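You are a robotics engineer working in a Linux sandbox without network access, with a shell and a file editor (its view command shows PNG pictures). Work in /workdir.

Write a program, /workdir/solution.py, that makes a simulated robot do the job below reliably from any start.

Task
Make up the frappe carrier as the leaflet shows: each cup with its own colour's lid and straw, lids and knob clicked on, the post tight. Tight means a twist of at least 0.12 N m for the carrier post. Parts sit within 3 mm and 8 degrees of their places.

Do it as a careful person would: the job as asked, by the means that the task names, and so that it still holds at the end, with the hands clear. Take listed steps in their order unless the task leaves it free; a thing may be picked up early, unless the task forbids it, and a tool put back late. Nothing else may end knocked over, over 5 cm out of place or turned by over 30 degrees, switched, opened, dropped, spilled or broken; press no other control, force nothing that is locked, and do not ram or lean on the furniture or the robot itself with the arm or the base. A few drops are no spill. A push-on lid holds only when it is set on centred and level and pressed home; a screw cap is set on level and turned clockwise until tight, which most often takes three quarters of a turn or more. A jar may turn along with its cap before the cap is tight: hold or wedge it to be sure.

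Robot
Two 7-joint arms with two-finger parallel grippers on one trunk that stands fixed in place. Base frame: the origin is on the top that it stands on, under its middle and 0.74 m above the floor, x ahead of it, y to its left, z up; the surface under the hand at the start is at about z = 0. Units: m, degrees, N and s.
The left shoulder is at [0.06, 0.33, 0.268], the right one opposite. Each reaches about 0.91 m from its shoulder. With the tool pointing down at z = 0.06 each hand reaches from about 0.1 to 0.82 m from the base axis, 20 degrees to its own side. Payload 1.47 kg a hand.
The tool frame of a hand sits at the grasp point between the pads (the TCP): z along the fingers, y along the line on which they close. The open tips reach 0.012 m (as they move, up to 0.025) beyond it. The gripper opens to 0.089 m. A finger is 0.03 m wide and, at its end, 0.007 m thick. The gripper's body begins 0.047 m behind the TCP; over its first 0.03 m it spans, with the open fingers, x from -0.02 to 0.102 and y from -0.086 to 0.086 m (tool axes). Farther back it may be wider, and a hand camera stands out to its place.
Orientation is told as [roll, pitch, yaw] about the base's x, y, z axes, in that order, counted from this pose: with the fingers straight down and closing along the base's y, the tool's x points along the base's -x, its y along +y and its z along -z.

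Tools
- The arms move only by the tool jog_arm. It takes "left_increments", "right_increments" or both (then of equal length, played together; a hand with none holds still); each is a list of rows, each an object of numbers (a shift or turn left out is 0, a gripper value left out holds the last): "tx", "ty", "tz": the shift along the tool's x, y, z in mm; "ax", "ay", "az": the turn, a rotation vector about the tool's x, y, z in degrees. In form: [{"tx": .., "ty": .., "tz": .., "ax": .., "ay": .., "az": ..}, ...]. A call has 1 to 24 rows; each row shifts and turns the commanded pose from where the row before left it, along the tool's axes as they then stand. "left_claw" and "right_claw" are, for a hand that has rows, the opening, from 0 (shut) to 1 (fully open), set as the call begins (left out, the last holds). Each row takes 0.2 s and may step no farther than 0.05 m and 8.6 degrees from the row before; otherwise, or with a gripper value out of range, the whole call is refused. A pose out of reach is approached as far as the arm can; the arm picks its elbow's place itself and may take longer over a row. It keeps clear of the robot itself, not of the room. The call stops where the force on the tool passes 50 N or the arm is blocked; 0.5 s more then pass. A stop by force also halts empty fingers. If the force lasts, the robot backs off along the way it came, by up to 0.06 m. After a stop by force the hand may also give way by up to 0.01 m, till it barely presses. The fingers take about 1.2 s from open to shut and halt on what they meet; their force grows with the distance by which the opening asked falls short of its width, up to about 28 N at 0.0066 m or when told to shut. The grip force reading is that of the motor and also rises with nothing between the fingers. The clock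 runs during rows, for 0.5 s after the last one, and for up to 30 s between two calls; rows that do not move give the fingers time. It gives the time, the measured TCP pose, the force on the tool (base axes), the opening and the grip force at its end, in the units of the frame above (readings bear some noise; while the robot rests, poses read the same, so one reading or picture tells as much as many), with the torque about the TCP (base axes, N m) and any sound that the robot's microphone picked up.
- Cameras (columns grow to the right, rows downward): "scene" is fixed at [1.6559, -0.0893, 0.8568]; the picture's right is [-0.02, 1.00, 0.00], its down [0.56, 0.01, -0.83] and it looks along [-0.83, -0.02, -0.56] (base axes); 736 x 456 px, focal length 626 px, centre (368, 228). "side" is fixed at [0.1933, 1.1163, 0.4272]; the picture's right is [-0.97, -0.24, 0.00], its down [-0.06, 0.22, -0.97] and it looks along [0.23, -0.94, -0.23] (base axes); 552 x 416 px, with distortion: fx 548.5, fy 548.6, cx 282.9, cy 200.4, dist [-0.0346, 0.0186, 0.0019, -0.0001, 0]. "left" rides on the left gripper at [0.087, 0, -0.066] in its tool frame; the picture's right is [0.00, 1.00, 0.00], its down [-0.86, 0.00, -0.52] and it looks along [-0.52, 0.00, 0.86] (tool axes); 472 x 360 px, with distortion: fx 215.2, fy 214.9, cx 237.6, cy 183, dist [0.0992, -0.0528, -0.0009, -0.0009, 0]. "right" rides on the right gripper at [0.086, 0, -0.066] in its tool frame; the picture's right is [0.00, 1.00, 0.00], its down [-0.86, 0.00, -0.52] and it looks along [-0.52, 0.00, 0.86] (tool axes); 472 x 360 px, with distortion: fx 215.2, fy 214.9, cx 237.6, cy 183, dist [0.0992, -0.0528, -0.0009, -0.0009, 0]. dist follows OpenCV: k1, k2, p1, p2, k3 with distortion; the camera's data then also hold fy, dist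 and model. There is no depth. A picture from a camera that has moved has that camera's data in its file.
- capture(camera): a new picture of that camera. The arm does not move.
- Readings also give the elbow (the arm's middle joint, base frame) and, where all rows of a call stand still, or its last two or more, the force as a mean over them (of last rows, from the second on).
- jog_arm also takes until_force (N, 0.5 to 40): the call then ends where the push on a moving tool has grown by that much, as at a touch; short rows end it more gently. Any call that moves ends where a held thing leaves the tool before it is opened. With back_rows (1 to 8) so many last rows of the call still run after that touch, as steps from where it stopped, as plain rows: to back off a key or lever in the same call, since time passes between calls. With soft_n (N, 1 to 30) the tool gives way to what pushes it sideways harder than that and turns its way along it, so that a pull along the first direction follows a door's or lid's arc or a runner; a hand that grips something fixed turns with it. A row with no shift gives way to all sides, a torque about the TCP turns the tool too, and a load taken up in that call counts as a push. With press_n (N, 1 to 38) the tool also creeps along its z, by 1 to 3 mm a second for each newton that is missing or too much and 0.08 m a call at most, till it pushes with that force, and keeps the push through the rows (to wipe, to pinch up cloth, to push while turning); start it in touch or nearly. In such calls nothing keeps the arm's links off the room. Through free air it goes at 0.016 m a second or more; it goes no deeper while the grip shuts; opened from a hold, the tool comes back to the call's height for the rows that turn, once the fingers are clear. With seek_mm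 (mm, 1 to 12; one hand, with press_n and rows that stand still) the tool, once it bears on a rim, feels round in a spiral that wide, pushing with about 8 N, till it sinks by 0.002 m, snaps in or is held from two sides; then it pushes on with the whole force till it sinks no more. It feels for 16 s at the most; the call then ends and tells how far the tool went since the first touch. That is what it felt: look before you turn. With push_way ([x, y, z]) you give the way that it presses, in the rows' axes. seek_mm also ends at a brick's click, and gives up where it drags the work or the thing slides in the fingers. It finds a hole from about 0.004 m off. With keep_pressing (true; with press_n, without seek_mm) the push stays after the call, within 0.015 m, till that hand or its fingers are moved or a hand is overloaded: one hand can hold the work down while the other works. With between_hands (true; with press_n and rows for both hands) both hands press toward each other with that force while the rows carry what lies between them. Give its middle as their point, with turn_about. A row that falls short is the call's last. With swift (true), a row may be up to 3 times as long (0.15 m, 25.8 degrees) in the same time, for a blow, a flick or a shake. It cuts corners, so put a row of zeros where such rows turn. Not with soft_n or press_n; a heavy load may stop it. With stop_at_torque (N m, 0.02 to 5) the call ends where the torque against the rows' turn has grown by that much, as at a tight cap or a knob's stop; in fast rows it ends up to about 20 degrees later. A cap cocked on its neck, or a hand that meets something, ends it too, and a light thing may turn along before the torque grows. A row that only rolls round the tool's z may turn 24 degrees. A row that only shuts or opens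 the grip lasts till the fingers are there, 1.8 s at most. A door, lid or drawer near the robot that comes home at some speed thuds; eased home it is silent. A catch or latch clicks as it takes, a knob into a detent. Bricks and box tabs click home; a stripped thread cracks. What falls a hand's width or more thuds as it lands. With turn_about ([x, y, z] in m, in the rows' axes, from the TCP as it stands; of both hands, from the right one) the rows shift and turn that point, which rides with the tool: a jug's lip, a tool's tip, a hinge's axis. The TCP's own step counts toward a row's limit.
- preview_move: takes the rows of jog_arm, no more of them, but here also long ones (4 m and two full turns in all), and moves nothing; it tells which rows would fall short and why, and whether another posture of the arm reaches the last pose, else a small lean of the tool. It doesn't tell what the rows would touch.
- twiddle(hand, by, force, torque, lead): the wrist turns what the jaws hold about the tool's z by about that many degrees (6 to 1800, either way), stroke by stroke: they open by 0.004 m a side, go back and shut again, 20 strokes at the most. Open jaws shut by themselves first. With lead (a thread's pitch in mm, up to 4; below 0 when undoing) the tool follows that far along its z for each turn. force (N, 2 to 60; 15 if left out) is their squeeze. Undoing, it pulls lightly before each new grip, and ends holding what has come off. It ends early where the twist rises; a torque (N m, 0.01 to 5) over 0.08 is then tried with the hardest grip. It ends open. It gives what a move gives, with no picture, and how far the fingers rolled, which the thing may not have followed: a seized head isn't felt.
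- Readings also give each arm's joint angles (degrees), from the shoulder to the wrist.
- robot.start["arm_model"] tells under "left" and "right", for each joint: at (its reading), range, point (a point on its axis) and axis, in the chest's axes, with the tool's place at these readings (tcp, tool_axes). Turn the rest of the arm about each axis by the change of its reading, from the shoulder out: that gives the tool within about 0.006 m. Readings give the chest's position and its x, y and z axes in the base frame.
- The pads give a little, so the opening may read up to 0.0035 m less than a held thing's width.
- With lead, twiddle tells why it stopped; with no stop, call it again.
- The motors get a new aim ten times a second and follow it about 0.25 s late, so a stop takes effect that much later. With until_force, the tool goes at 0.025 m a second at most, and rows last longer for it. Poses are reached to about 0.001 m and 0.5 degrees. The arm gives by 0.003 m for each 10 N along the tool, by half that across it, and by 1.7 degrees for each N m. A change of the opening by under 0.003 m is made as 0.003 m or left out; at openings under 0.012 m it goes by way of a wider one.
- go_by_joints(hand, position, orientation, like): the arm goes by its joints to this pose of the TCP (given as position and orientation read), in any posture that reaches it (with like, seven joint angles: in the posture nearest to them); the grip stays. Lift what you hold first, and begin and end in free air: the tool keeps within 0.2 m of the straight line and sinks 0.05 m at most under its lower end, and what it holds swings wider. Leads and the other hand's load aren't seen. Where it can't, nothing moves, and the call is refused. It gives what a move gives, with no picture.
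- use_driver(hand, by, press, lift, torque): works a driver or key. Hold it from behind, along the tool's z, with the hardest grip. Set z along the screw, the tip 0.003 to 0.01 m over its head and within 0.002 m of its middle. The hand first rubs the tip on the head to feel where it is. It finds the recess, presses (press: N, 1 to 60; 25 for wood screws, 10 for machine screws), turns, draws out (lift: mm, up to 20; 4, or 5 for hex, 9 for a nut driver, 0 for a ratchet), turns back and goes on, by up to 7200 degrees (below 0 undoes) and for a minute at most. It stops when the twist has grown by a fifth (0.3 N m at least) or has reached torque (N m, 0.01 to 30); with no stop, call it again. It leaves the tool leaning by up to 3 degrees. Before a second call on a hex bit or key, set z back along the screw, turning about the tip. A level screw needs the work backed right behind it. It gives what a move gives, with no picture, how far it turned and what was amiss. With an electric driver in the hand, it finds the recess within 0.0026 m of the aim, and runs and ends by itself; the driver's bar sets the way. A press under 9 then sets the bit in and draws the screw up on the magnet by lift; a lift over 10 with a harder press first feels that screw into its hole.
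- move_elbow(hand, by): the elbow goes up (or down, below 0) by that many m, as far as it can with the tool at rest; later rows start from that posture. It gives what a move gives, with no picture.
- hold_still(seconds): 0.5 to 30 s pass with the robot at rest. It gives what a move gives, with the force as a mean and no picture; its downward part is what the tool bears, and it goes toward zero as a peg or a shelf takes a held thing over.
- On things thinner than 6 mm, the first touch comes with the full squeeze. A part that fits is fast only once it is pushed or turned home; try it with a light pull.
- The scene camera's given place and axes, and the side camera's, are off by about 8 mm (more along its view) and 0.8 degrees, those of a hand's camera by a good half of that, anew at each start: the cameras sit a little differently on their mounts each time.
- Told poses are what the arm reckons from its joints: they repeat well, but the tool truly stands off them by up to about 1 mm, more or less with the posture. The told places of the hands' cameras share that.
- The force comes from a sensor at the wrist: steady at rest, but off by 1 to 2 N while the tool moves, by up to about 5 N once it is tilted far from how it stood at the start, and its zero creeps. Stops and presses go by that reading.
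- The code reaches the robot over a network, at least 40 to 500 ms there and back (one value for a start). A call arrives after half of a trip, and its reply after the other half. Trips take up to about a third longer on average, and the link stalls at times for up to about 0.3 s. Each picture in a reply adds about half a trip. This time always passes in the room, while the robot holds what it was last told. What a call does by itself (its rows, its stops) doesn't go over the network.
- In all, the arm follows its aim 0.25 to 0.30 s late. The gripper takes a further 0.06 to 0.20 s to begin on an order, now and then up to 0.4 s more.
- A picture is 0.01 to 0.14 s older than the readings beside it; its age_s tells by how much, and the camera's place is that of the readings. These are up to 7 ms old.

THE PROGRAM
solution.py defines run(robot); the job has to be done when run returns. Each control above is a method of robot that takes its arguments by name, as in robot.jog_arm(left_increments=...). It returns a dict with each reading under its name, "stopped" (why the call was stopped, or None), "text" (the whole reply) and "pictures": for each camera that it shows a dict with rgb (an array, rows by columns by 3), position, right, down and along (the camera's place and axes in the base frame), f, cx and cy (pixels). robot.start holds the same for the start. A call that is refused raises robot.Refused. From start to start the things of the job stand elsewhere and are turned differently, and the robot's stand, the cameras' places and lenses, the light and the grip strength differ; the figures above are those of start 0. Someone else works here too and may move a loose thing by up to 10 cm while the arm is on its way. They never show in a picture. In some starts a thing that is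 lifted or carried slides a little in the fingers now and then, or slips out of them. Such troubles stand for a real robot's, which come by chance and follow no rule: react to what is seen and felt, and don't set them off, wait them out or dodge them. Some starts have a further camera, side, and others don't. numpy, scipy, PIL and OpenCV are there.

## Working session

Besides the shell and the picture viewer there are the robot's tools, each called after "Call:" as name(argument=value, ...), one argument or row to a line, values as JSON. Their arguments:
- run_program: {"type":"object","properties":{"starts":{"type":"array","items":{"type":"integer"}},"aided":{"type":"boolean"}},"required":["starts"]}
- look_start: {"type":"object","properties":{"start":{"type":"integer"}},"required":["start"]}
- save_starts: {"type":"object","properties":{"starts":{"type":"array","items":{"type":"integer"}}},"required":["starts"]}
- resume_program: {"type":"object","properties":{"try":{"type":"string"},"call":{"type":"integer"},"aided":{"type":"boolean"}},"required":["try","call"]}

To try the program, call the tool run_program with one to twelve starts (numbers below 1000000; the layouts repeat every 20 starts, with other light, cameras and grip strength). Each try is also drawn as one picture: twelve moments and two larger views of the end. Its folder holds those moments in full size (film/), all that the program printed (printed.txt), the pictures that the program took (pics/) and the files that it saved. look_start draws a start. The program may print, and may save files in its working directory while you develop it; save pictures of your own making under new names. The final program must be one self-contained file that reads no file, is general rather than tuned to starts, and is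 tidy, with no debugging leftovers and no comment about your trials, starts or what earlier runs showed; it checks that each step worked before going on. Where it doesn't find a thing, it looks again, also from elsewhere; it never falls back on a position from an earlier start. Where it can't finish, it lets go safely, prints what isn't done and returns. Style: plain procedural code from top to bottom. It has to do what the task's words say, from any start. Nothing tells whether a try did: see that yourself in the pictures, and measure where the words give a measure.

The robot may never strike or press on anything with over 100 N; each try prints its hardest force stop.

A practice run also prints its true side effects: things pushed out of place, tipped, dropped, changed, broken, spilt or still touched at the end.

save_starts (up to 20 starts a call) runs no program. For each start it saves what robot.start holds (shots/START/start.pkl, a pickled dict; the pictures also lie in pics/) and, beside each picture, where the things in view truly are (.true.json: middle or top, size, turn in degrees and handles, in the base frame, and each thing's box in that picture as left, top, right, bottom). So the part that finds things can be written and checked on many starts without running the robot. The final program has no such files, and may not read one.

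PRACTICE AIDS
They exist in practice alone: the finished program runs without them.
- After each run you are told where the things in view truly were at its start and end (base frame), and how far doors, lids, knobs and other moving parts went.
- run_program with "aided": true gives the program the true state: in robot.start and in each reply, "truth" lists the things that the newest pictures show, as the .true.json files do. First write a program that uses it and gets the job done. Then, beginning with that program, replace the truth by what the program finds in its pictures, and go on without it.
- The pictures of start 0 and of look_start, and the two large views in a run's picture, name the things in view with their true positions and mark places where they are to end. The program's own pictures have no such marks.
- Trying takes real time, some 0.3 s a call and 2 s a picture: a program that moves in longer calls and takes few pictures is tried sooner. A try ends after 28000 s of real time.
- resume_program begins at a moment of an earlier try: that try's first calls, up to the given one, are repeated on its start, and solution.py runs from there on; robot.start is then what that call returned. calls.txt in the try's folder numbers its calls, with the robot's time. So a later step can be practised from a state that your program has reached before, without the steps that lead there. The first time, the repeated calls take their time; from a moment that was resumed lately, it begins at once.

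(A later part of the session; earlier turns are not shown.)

```bash
cd /workdir; W=190 ./L 015_start44 644 654 | grep "> \|INJECT\|grip"; echo; W=190 ./L 015_start45 273 282 | grep "> \|INJECT\|grip"; echo;  W=190 ./L 015_start43 824 834 | grep "> \|INJECT\|grip"; echo; awk '$1>=784 && $1<=795' runs/015_start47/log.txt | grep -v "= find\|= adopt" | sed -e 's/  */ /g; s/, /,/g' | cut -c1-200; echo;  awk '$1>=408 && $1<=416' runs/015_start53/log.txt | grep -v "= find\|= adopt" | sed -e 's/  */ /g; s/, /,/g' | cut -c1-200
```

```text
 644 1615.9 > j 5 {'uf': 5} [0.2102,0.081,0.1641] [0.1,0.1,-78.3] gap 0.0224 F [0.6,-0.3,0.5] 
 645 1617.5 > j 1 {'claw': 0.0} [0.2102,0.081,0.1642] [0.1,0.1,-78.3] gap 0.0076 F [0.4,-0.2,0.5] 
 646 1618.9 = measure_grip 0.7048 green straw p [0.2105 0.0807 0.0097] tilt 0.1 held [ -0.7 -0. 154.5] -0.1 ERR [ 0.4 0.6 -0.3] tt 0 m 0.70/0.8 v151 
 646 1618.9 = grip None green straw p [0.2105 0.0807 0.0097] tilt 0.1 held [ -0.7 -0. 154.5] -0.1 ERR [ 0.4 0.6 -0.3] tt 0 
 647 1618.9 > j 6 [0.2099,0.0811,0.2053] [0.2,0.1,-78.3] gap 0.0076 F [0.5,-0.4,0.3] 
 648 1622.0 > j 1 [0.2099,0.0813,0.2263] [0.1,0.1,-78.3] gap 0.0076 F [0.4,-0.3,0.5] 
 649 1624.2 > j 13 [0.3529,-0.001,0.2603] [0.1,0.1,-102.1] gap 0.0076 F [0.6,-0.2,0.3] 
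 651 1627.5 INJECT green straw
 652 1627.5 > j 1 {'claw': 0} [0.4061,-0.0457,0.3266] [0.1,0.1,-103.5] gap 0.0 F [0.4,-0.3,0.5] thud 
 653 1631.1 > hold_still {'seconds': 1} [0.4061,-0.0457,0.3266] [0.1,0.1,-103.5] gap 0.0 F [0.4,-0.2,0.3] thud 
 654 1632.7 > j 3 {'claw': 0.25} [0.4057,-0.0452,0.3763] [0.1,0.1,-103.5] gap 0.022 F [0.2,-0.3,0.2] 

 273 762.7 > j 9 {'uf': 5} [0.3081,0.088,0.0912] [0.0,-10.1,-120.6] gap 0.0535 F [-0.7,-0.2,0.7] 
 274 765.2 > j 5 {'uf': 5} [0.3086,0.0882,0.0792] [0.0,-10.1,-120.2] gap 0.0535 F [-0.6,-0.2,0.5] 
 275 766.9 > j 1 {'claw': 0.0} [0.3085,0.0883,0.0793] [0.0,-10.1,-120.1] gap 0.038 F [-0.7,-0.1,0.8] 
 276 768.9 = measure_grip 0.7421 coffee tin p [0.3075 0.0867 0.0082] tilt 1.0 held [10.7 -0. 70.3] 11.1 ERR [-0.7 -1.8 0.2] tt 0 m 0.74/1.0 v68 
 276 768.9 = grip None coffee tin p [0.3075 0.0867 0.0082] tilt 1.0 held [10.7 -0. 70.3] 11.1 ERR [-0.7 -1.8 0.2] tt 0 
 277 768.9 > j 2 [0.3084,0.0879,0.1129] [0.0,-10.1,-120.1] gap 0.038 F [-0.5,-0.4,0.1] 
 278 773.1 > j 14 [0.5278,-0.0603,0.134] [-0.1,-10.8,-131.7] gap 0.038 F [-0.8,-0.2,0.3] 
 280 776.6 INJECT coffee tin
 281 776.6 > j 1 {'claw': 0} [0.5496,-0.2163,0.182] [0.2,-11.1,-135.0] gap 0.0 F [-0.5,-0.2,0.5] 
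 282 781.7 > hold_still {'seconds': 1} [0.5496,-0.2163,0.182] [0.2,-11.1,-135.0] gap 0.0 F [-0.6,-0.3,0.5] thud 

 824 2280.9 > j 10 {'uf': 5} [0.1866,0.1057,0.1761] [0.0,0.0,-110.9] gap 0.0225 F [-0.1,-0.4,-0.8] 
 825 2283.7 > j 4 {'uf': 5} [0.1866,0.1061,0.1638] [0.0,0.0,-110.5] gap 0.0225 F [-0.3,-0.4,-0.8] 
 826 2285.3 > j 1 {'claw': 0.0} [0.1865,0.1061,0.1639] [0.0,0.0,-110.5] gap 0.0075 F [-0.3,-0.3,-1.0] 
 827 2287.0 = measure_grip 0.7136 blue straw p [0.1867 0.1059 0.0092] tilt 0.2 held [ -0.1 0.2 154.7] -0.0 ERR [ 1. 0.8 -0.8] tt 0 m 0.71/0.8 v191 
 827 2287.0 = grip None blue straw p [0.1867 0.1059 0.0092] tilt 0.2 held [ -0.1 0.2 154.7] -0.0 ERR [ 1. 0.8 -0.8] tt 0 
 828 2287.0 > j 6 [0.1863,0.1057,0.2047] [0.0,0.1,-110.5] gap 0.0075 F [-0.3,-0.4,-1.3] 
 829 2290.7 > j 1 [0.1862,0.1056,0.2261] [0.0,0.0,-110.5] gap 0.0075 F [0.0,-0.5,-1.0] 
 831 2293.7 INJECT blue straw
 832 2293.7 > j 1 {'claw': 0} [0.1855,-0.0217,0.1941] [-0.3,0.3,-118.4] gap 0.0 F [-0.6,-0.3,-1.0] 
 833 2298.3 > hold_still {'seconds': 1} [0.1856,-0.0217,0.1941] [-0.3,0.3,-118.4] gap 0.0 F [-0.5,-0.3,-0.9] 
 834 2300.1 > j 3 {'claw': 0.25} [0.1856,-0.0214,0.2444] [-0.3,0.4,-118.4] gap 0.022 F [-0.3,-0.4,-0.8] 

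 784 1971.7 > jog_arm 10 {'right_claw': 0.25} [0.6298,-0.0584,0.1093] [0.1,-15.5,-168.3] gap 0.022 F [1.0,-0.1,1.2] q [16,57,18,51,-11,89,18] 
 785 1980.1 = locate True yellow straw p [ 0.4896 -0.0889 0.0344] tilt 91.0 ERR [0. 0.4 1.1] true tilt 90 m 0.70/0.9 v172 
 785 1980.1 grip yellow straw [0.6292,-0.0598,0.0481]
 786 1980.1 > jog_arm 1 [0.6294,-0.0601,0.1026] [0.0,-16.0,-168.2] gap 0.022 F [0.5,-0.2,0.2] q [16,58,18,51,-11,89,18] 
 787 1982.2 > jog_arm 9 {'until_force': 5} [0.6286,-0.0594,0.06] [0.0,-16.0,-168.2] gap 0.022 F [0.5,0.0,0.5] q [15,60,18,54,-11,84,18] 
 788 1984.6 > jog_arm 4 {'until_force': 5} [0.6291,-0.0602,0.0489] [0.0,-16.0,-168.2] gap 0.022 F [0.7,0.0,0.4] q [15,60,18,55,-12,82,18] 
 789 1986.0 > jog_arm 1 {'right_claw': 0.0} [0.6291,-0.0601,0.0489] [0.0,-16.0,-168.2] gap 0.0076 F [0.6,-0.1,0.5] q [15,60,18,55,-12,82,18] 
 790 1987.5 = measure_grip 0.5374 yellow straw p [ 0.4898 -0.0888 0.029 ] tilt 91.0 held [-131.2 -0.4 58.3] -75.0 ERR [ 0.3 0.3 -4.3] true tilt 90 m 0.54/0.9 v173 
 790 1987.5 = grip None yellow straw p [ 0.4898 -0.0888 0.029 ] tilt 91.0 held [-131.2 -0.4 58.3] -75.0 ERR [ 0.3 0.3 -4.3] true tilt 90 
 790 1987.5 = take None yellow straw p [ 0.4898 -0.0888 0.029 ] tilt 91.0 held [-131.2 -0.4 58.3] -75.0 ERR [ 0.3 0.3 -4.3] true tilt 90 cpu 3.5
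 790 1987.5 put_in yellow straw
 790 1987.5 line_up yellow straw
 791 1987.5 > jog_arm 10 [0.6277,-0.0602,0.1948] [0.0,-16.0,-168.2] gap 0.0076 F [0.5,0.2,0.4] q [21,65,16,20,-10,111,16] 
 791 1992.6 PRINT yellow straw: the arm was stopped: it fell short
 791 1992.6 recover
 792 1992.6 > hold_still {'seconds': 1} [0.6278,-0.0603,0.1946] [0.0,-16.0,-168.2] gap 0.0076 F [0.4,0.2,0.4] q [21,65,16,20,-10,111,16] 
 793 1994.2 > jog_arm 5 [0.6265,-0.0613,0.2015] [0.0,-16.0,-168.2] gap 0.0076 F [0.4,0.1,0.5] q [21,62,14,25,-8,109,16] 
 793 1995.3 = recover None 
 793 1995.3 put_in yellow straw
 793 1995.3 line_up yellow straw
 794 1995.3 > jog_arm 3 [0.6251,-0.0613,0.205] [0.0,-16.0,-168.2] gap 0.0076 F [0.6,0.4,0.6] q [21,62,14,25,-8,110,16] 
 794 1997.7 PRINT yellow straw: the arm was stopped: it fell short
 794 1997.7 recover
 795 1997.7 > hold_still {'seconds': 1} [0.6251,-0.0613,0.2049] [0.0,-16.0,-168.2] gap 0.0076 F [0.7,0.2,0.5] q [21,62,14,25,-8,110,16] 

 408 1128.9 > jog_arm 1 [0.5459,-0.4523,0.1435] [0.1,4.3,-140.3] gap 0.0688 F [0.3,-0.4,0.8] q [-31,10,16,120,1,47,-55] 
 409 1131.6 > jog_arm 10 {'until_force': 5} [0.5473,-0.4531,0.0999] [-0.3,4.5,-140.8] gap 0.0688 F [0.4,-0.5,1.0] q [-30,15,15,122,0,41,-55] 
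 410 1134.4 > jog_arm 4 {'until_force': 5} [0.5464,-0.4525,0.088] [0.3,4.7,-140.7] gap 0.0688 F [0.5,-0.6,0.9] q [-30,16,15,123,-1,38,-54] 
 411 1136.1 > jog_arm 1 {'right_claw': 0.0} [0.5467,-0.4524,0.0885] [0.4,4.7,-140.7] gap 0.0543 F [0.4,-0.6,1.2] q [-30,16,15,123,-1,38,-54] 
 412 1138.1 = measure_grip 0.6312 green cup p [ 0.595 -0.4129 0.0176] tilt 49.4 held [56.4 -0.5 75.8] 44.7 ERR [-1.4 -0.9 0.1] true tilt 49 m 0.63/1.0 v115 
 412 1138.1 = grip None green cup p [ 0.595 -0.4129 0.0176] tilt 49.4 held [56.4 -0.5 75.8] 44.7 ERR [-1.4 -0.9 0.1] true tilt 49 
 412 1138.1 = take None green cup p [ 0.595 -0.4129 0.0176] tilt 49.4 held [56.4 -0.5 75.8] 44.7 ERR [-1.4 -0.9 0.1] true tilt 49 cpu 9.1
 412 1138.1 put_in green cup
 412 1138.1 line_up green cup
 413 1138.1 > jog_arm 3 [0.546,-0.4524,0.1486] [0.4,4.7,-140.7] gap 0.0543 F [0.4,-0.4,0.6] q [-30,10,16,120,1,48,-55] 
 414 1143.1 > jog_arm 20 [0.5671,-0.1975,0.2462] [0.0,-31.8,-110.7] gap 0.0543 F [0.4,-0.8,0.4] q [8,31,24,75,-32,102,-37] 
 415 1148.0 > jog_arm 20 [0.5314,-0.0974,0.3426] [0.4,-39.4,-106.5] gap 0.0543 F [0.4,-0.7,0.0] q [36,54,17,20,-44,137,-48] 
 415 1150.6 PRINT green cup: the arm was stopped: it fell short
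 415 1150.6 recover
 416 1150.6 > hold_still {'seconds': 1} [0.5317,-0.0977,0.3425] [0.3,-39.4,-106.5] gap 0.0543 F [0.3,-0.7,0.2] q [36,54,17,20,-44,137,-48] 
```

```bash
cd /workdir; W=170 ./K 015_start53 556 623 | grep -v "m_carrier\|REVIEW\|^[0-9]* grip " | cut -c1-150; echo; W=170 ./K 015_start53 745 786 | grep -v "m_carrier\|REVIEW\|^[0-9]* grip " | cut -c1-150;  echo; W=170 ./K 015_start47 578 750 | grep -v "m_carrier\|REVIEW\|^[0-9]* grip " | cut -c1-150
```

```text
556 PRINT yellow lid: the yellow lid slipped out of the fingers
557 > hold_still {'seconds': 1} [0.568,-0.103,0.212] [-0.2,0.2,-165.1] gap 0.0 F [0.9,-0.4,1.0] 
559 = m_seat 0.430 yellow lid p [0.570 -0.103 0.109] tilt 0.0 m 0.43/1.0 v150 
561 = m_seat 0.440 yellow lid p [0.567 -0.106 0.109] tilt 0.0 m 0.49/1.0 v151 
564 = m_seat 0.459 yellow lid p [0.570 -0.104 0.109] tilt 0.1 m 0.44/1.0 v152
564 has_moved yellow lid (v150,v151,v152)
564 = has_moved True yellow lid p [0.588 -0.139 0.057] tilt 122.5
564 = sits False yellow lid p [0.588 -0.139 0.057] tilt 122.5
578 = study True yellow lid p [0.586 -0.136 0.065] tilt 132.4 m 0.51/0.7 v158
578 = plan ([0.592,-0.133,0.080],..,0.060,0.074) yellow lid p [0.586 -0.136 0.065] tilt 132.4
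589 = study True yellow lid p [0.588 -0.139 0.057] tilt 122.0 m 0.66/0.6 v162
589 = locate False yellow lid p [0.588 -0.139 0.057] tilt 122.0 m 0.66/0.6 v162
589 = plan None yellow lid p [0.588 -0.139 0.057] tilt 122.0 
589 = plan None yellow lid p [0.588 -0.139 0.057] tilt 122.0 
589 in_the_way yellow lid
589 = plan None yellow lid p [0.588 -0.139 0.057] tilt 122.0 
589 = plan None yellow lid p [0.588 -0.139 0.057] tilt 122.0 
589 = in_the_way None yellow lid p [0.588 -0.139 0.057] tilt 122.0 
603 = study True yellow lid p [0.588 -0.139 0.058] tilt 123.6 m 0.53/0.5 v168
603 PRINT yellow lid: there is no way to take the yellow lid
604 > hold_still {'seconds': 1} [0.579,-0.194,0.208] [-0.1,0.2,75.2] gap 0.088 F [1.3,-0.6,0.9] 
606 = plan None yellow lid p [0.588 -0.139 0.058] tilt 123.6 
606 = plan None yellow lid p [0.588 -0.139 0.058] tilt 123.6 
606 in_the_way yellow lid
606 = plan None yellow lid p [0.588 -0.139 0.058] tilt 123.6 
606 = plan None yellow lid p [0.588 -0.139 0.058] tilt 123.6 
606 = in_the_way None yellow lid p [0.588 -0.139 0.058] tilt 123.6 
620 = study True yellow lid p [0.588 -0.139 0.057] tilt 122.1 m 0.31/0.6 v174
620 PRINT yellow lid: there is no way to take the yellow lid
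621 > hold_still {'seconds': 1} [0.593,-0.164,0.156] [0.1,0.0,89.9] gap 0.088 F [1.5,-0.6,1.1] 
623 FAILED yellow lid
623 bring green lid
623 = plan ([0.733,-0.441,0.043],..,0.025,0.039) green lid p [0.733 -0.441 0.007] tilt 0.0 

747 = study True red straw p [0.270 0.089 0.010] tilt 0.0 ERR [-0.4 -1. 0.1] tt 0 m 0.82/0.8 v204
747 FORCE aside
747 in_the_way red straw
747 = in_the_way None red straw p [0.270 0.089 0.010] tilt 0.0 ERR [-0.4 -1. 0.1] tt 0 
761 = study True red straw p [0.270 0.089 0.010] tilt 0.0 ERR [-0.5 -0.8 0.1] tt 0 m 0.83/0.8 v210
761 PRINT red straw: there is no way to take the red straw
762 > hold_still {'seconds': 1} [0.224,0.076,0.241] [0.4,-0.4,15.0] gap 0.088 F [1.4,-0.8,1.3] 
764 = plan ([0.270,0.089,0.164],..,0.008,0.022) red straw p [0.270 0.089 0.010] tilt 0.0 ERR [-0.5 -0.8 0.1] tt 0 
766 = locate True red straw p [0.270 0.088 0.010] tilt 0.0 ERR [-0.5 -1.1 0.1] tt 0 m 0.81/0.8 v211 
771 = m_grip 0.677 red straw p [0.269 0.088 0.010] tilt 0.0 held [-0. -0.4 154.3] 0.1 ERR [-0.1 -1.6 0.3] tt 0 m 0.68/0.7 v212 
771 = grip None red straw p [0.269 0.088 0.010] tilt 0.0 held [-0. -0.4 154.3] 0.1 ERR [-0.1 -1.6 0.3] tt 0 
778 = m_grip 0.738 red straw p [0.500 -0.183 0.217] tilt 0.4 held [-0.1 0.1 154.9] 0.1 ERR [-0.3 -0.9 -0.8] tt 0 m 0.74/1.0 v213 
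781 = feel_for_seat [0.505,-0.166,0.018] red straw p [0.505 -0.167 0.124] tilt 0.0 held [-0.1 0.1 154.9] 0.1 ERR [4.6 14.8 -93.4] tt 0 
786 = m_seat 0.571 red straw p [0.504 -0.167 0.018] tilt 0.1 ERR [-1.2 -0.5 -2.] tt 1 m 0.57/0.4 v214
786 = sits True red straw p [0.504 -0.167 0.018] tilt 0.1 ERR [-1.2 -0.5 -2.] tt 1
786 = bring None red straw p [0.504 -0.167 0.018] tilt 0.1 ERR [-1.2 -0.5 -2.] tt 1
786 CHECKPOINT 786 red straw
786 FAILED yellow straw
786 bring green straw
786 = plan ([0.245,0.114,0.164],..,0.008,0.022) green straw p [0.245 0.114 0.009] tilt 0.0 ERR [0.2 -0.6 -0.2] tt 0 

578 PRINT red straw: the red straw slipped out of the fingers
579 > hold_still {'seconds': 1} [0.478,-0.188,0.381] [0.2,-0.1,-104.6] gap 0.0 F [0.1,0.0,0.7] 
596 = study True red straw p [0.381 -0.338 0.004] tilt 90.2 ERR [0.1 0.5 -0.1] tt 90 m 0.76/1.0 v137
596 = plan None red straw p [0.381 -0.338 0.004] tilt 90.2 ERR [0.1 0.5 -0.1] tt 90
596 = plan ([0.268,-0.259,0.025],..,0.008,0.022) red straw p [0.381 -0.338 0.004] tilt 90.2 ERR [0.1 0.5 -0.1] tt 90 
596 go_ready
600 = go_ready None 
606 = locate True red straw p [0.38 -0.34 0.004] tilt 90.1 ERR [-1.1 -0.5 -0.1] tt 90 m 0.78/1.0 v138 
611 = m_grip 0.667 red straw p [0.379 -0.340 0.004] tilt 90.1 held [-138. -0.7 21.9] -90.2 ERR [-1.2 -0.6 -0.2] tt 90 m 0.67/0.9 v139 
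611 = grip None red straw p [0.379 -0.340 0.004] tilt 90.1 held [-138. -0.7 21.9] -90.2 ERR [-1.2 -0.6 -0.2] tt 90 
611 = take ([0.33,-0.203,0.003],[-0.986,0.163,0.0],90) red straw p [0.379 -0.340 0.004] tilt 90.1 held [-138. -0.7 21.9] -90.2 ERR [-1.2 -0.6 -0.2] tt
611 set_down red straw ([0.33,-0.203,0.003],[-0.986,0.163,0.0],90)
615 = m_grip 0.707 red straw p [0.330 -0.202 0.028] tilt 89.8 held [-138. 0.1 21.3] -90.2 ERR [-0.6 0.3 -0.2] tt 90 m 0.71/0.9 v140 
626 = study True red straw p [0.329 -0.203 0.003] tilt 90.1 ERR [-1.6 0.1 -0.4] tt 90 m 0.79/1.0 v143
626 = plan ([0.255,-0.190,0.025],..,0.008,0.022) red straw p [0.329 -0.203 0.003] tilt 90.1 ERR [-1.6 0.1 -0.4] tt 90
626 go_ready
629 = go_ready None 
633 = locate True red straw p [0.330 -0.202 0.003] tilt 90.0 ERR [-0.3 0.8 -0.4] tt 90 m 0.79/1.0 v144 
638 = m_grip 0.702 red straw p [0.330 -0.202 0.004] tilt 90.0 held [75. -0.5 21.2] 90.1 ERR [-0.4 0.6 0.] tt 90 m 0.70/1.0 v145 
638 = grip None red straw p [0.330 -0.202 0.004] tilt 90.0 held [75. -0.5 21.2] 90.1 ERR [-0.4 0.6 0.] tt 90 
638 = take ([0.710,-0.308,0.011],[-0.999,-0.032,0.0],90) red straw p [0.330 -0.202 0.004] tilt 90.0 held [75. -0.5 21.2] 90.1 ERR [-0.4 0.6 0.] tt 90
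638 set_down red straw ([0.710,-0.308,0.011],[-0.999,-0.032,0.0],90)
642 = m_grip 0.745 red straw p [0.711 -0.308 0.036] tilt 90.0 held [75.2 -0.6 21.1] 90.1 ERR [0.2 -0.2 0.4] tt 90 m 0.75/1.0 v146 
654 = study True red straw p [0.711 -0.308 0.011] tilt 89.9 ERR [0.3 0.4 -0.2] tt 90 m 0.84/1.0 v149
654 = plan ([0.565,-0.312,0.033],..,0.008,0.022) red straw p [0.711 -0.308 0.011] tilt 89.9 ERR [0.3 0.4 -0.2] tt 90 
656 = locate True red straw p [0.712 -0.308 0.011] tilt 89.9 ERR [1.1 0.5 -0.2] tt 90 m 0.86/0.7 v150 
661 = m_grip 0.728 red straw p [0.712 -0.307 0.011] tilt 89.9 held [146.1 -0.8 20.7] 90.4 ERR [1. -0.1 -0.1] tt 90 m 0.73/0.6 v151 
661 = grip None red straw p [0.712 -0.307 0.011] tilt 89.9 held [146.1 -0.8 20.7] 90.4 ERR [1. -0.1 -0.1] tt 90 
667 = m_grip 0.771 red straw p [0.494 -0.152 0.216] tilt 0.3 held [147. 0.7 20.4] 90.4 ERR [1.8 -4.3 -1.5] tt 4 m 0.77/0.6 v152 
679 = feel_for_seat [0.501,-0.161,0.018] red straw p [0.501 -0.160 0.124] tilt 0.2 held [147. 0.7 20.4] 90.4 ERR [8.4 -13. -93.4] tt 4 
680 PRINT The red straw did not go in; trying again.
685 = m_grip 0.759 red straw p [0.495 -0.149 0.217] tilt 0.1 held [146.7 1. 20.2] 90.4 ERR [2.4 -3.9 -1.1] tt 3 m 0.76/0.6 v153 
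694 = feel_for_seat [0.501,-0.162,0.018] red straw p [0.500 -0.162 0.124] tilt 0.4 held [146.7 1. 20.2] 90.4 ERR [7.9 -16.1 -94.5] tt 3 
695 PRINT The red straw did not go in; trying again.
700 = m_grip 0.729 red straw p [0.496 -0.152 0.216] tilt 0.2 held [147.6 0.8 19.6] 90.4 ERR [2.2 -5.3 -2.5] tt 3 m 0.73/0.6 v154 
709 = feel_for_seat [0.501,-0.162,0.018] red straw p [0.502 -0.161 0.124] tilt 0.3 held [147.6 0.8 19.6] 90.4 ERR [7.9 -15. -94.5] tt 3 
710 PRINT The red straw did not go in; trying again.
711 set_down red straw None
715 = m_grip 0.767 red straw p [0.710 -0.307 0.036] tilt 89.9 held [147.2 0.3 19.3] 90.4 ERR [2.1 -0.1 5.7] tt 86 m 0.77/0.6 v155 
726 = study True red straw p [0.709 -0.307 0.012] tilt 90.1 ERR [0.6 0.6 0.1] tt 90 m 0.84/1.0 v158
726 = plan ([0.563,-0.313,0.033],..,0.008,0.022) red straw p [0.709 -0.307 0.012] tilt 90.1 ERR [0.6 0.6 0.1] tt 90 
728 = locate True red straw p [0.710 -0.307 0.012] tilt 90.1 ERR [1.1 0.2 0.1] tt 90 m 0.86/0.7 v159 
733 = m_grip 0.753 red straw p [0.709 -0.308 0.012] tilt 90.1 held [146.6 -0.5 22.1] 89.9 ERR [0.9 0.5 0.3] tt 90 m 0.75/0.6 v160 
733 = grip None red straw p [0.709 -0.308 0.012] tilt 90.1 held [146.6 -0.5 22.1] 89.9 ERR [0.9 0.5 0.3] tt 90 
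739 = m_grip 0.757 red straw p [0.493 -0.150 0.217] tilt 0.2 held [147.3 0.5 21.7] 89.9 ERR [-0. 0.1 -0.7] tt 0 m 0.76/0.6 v161 
742 = feel_for_seat [0.504,-0.166,0.018] red straw p [0.504 -0.166 0.125] tilt 0.1 held [147.3 0.5 21.7] 89.9 ERR [10.4 -15.6 -93.] tt 0 
747 = m_seat 0.128 red straw p [0.505 -0.167 0.018] tilt 0.2 ERR [0.9 -1.7 -1.4] tt 0 m 0.13/0.0 v162 
750 = m_seat 0.576 red straw p [0.505 -0.166 0.019] tilt 0.2 ERR [0.1 -0.5 -0.9] tt 0 m 0.58/0.4 v163
750 = sits True red straw p [0.505 -0.166 0.019] tilt 0.2 ERR [0.1 -0.5 -0.9] tt 0
750 = bring None red straw p [0.505 -0.166 0.019] tilt 0.2 ERR [0.1 -0.5 -0.9] tt 0
750 CHECKPOINT 750 red straw
750 bring yellow straw
750 = plan ([0.295,0.064,0.164],..,0.008,0.022) yellow straw p [0.295 0.064 0.010] tilt 0.0 ERR [-0.3 0.9 0.1] tt 0 
```

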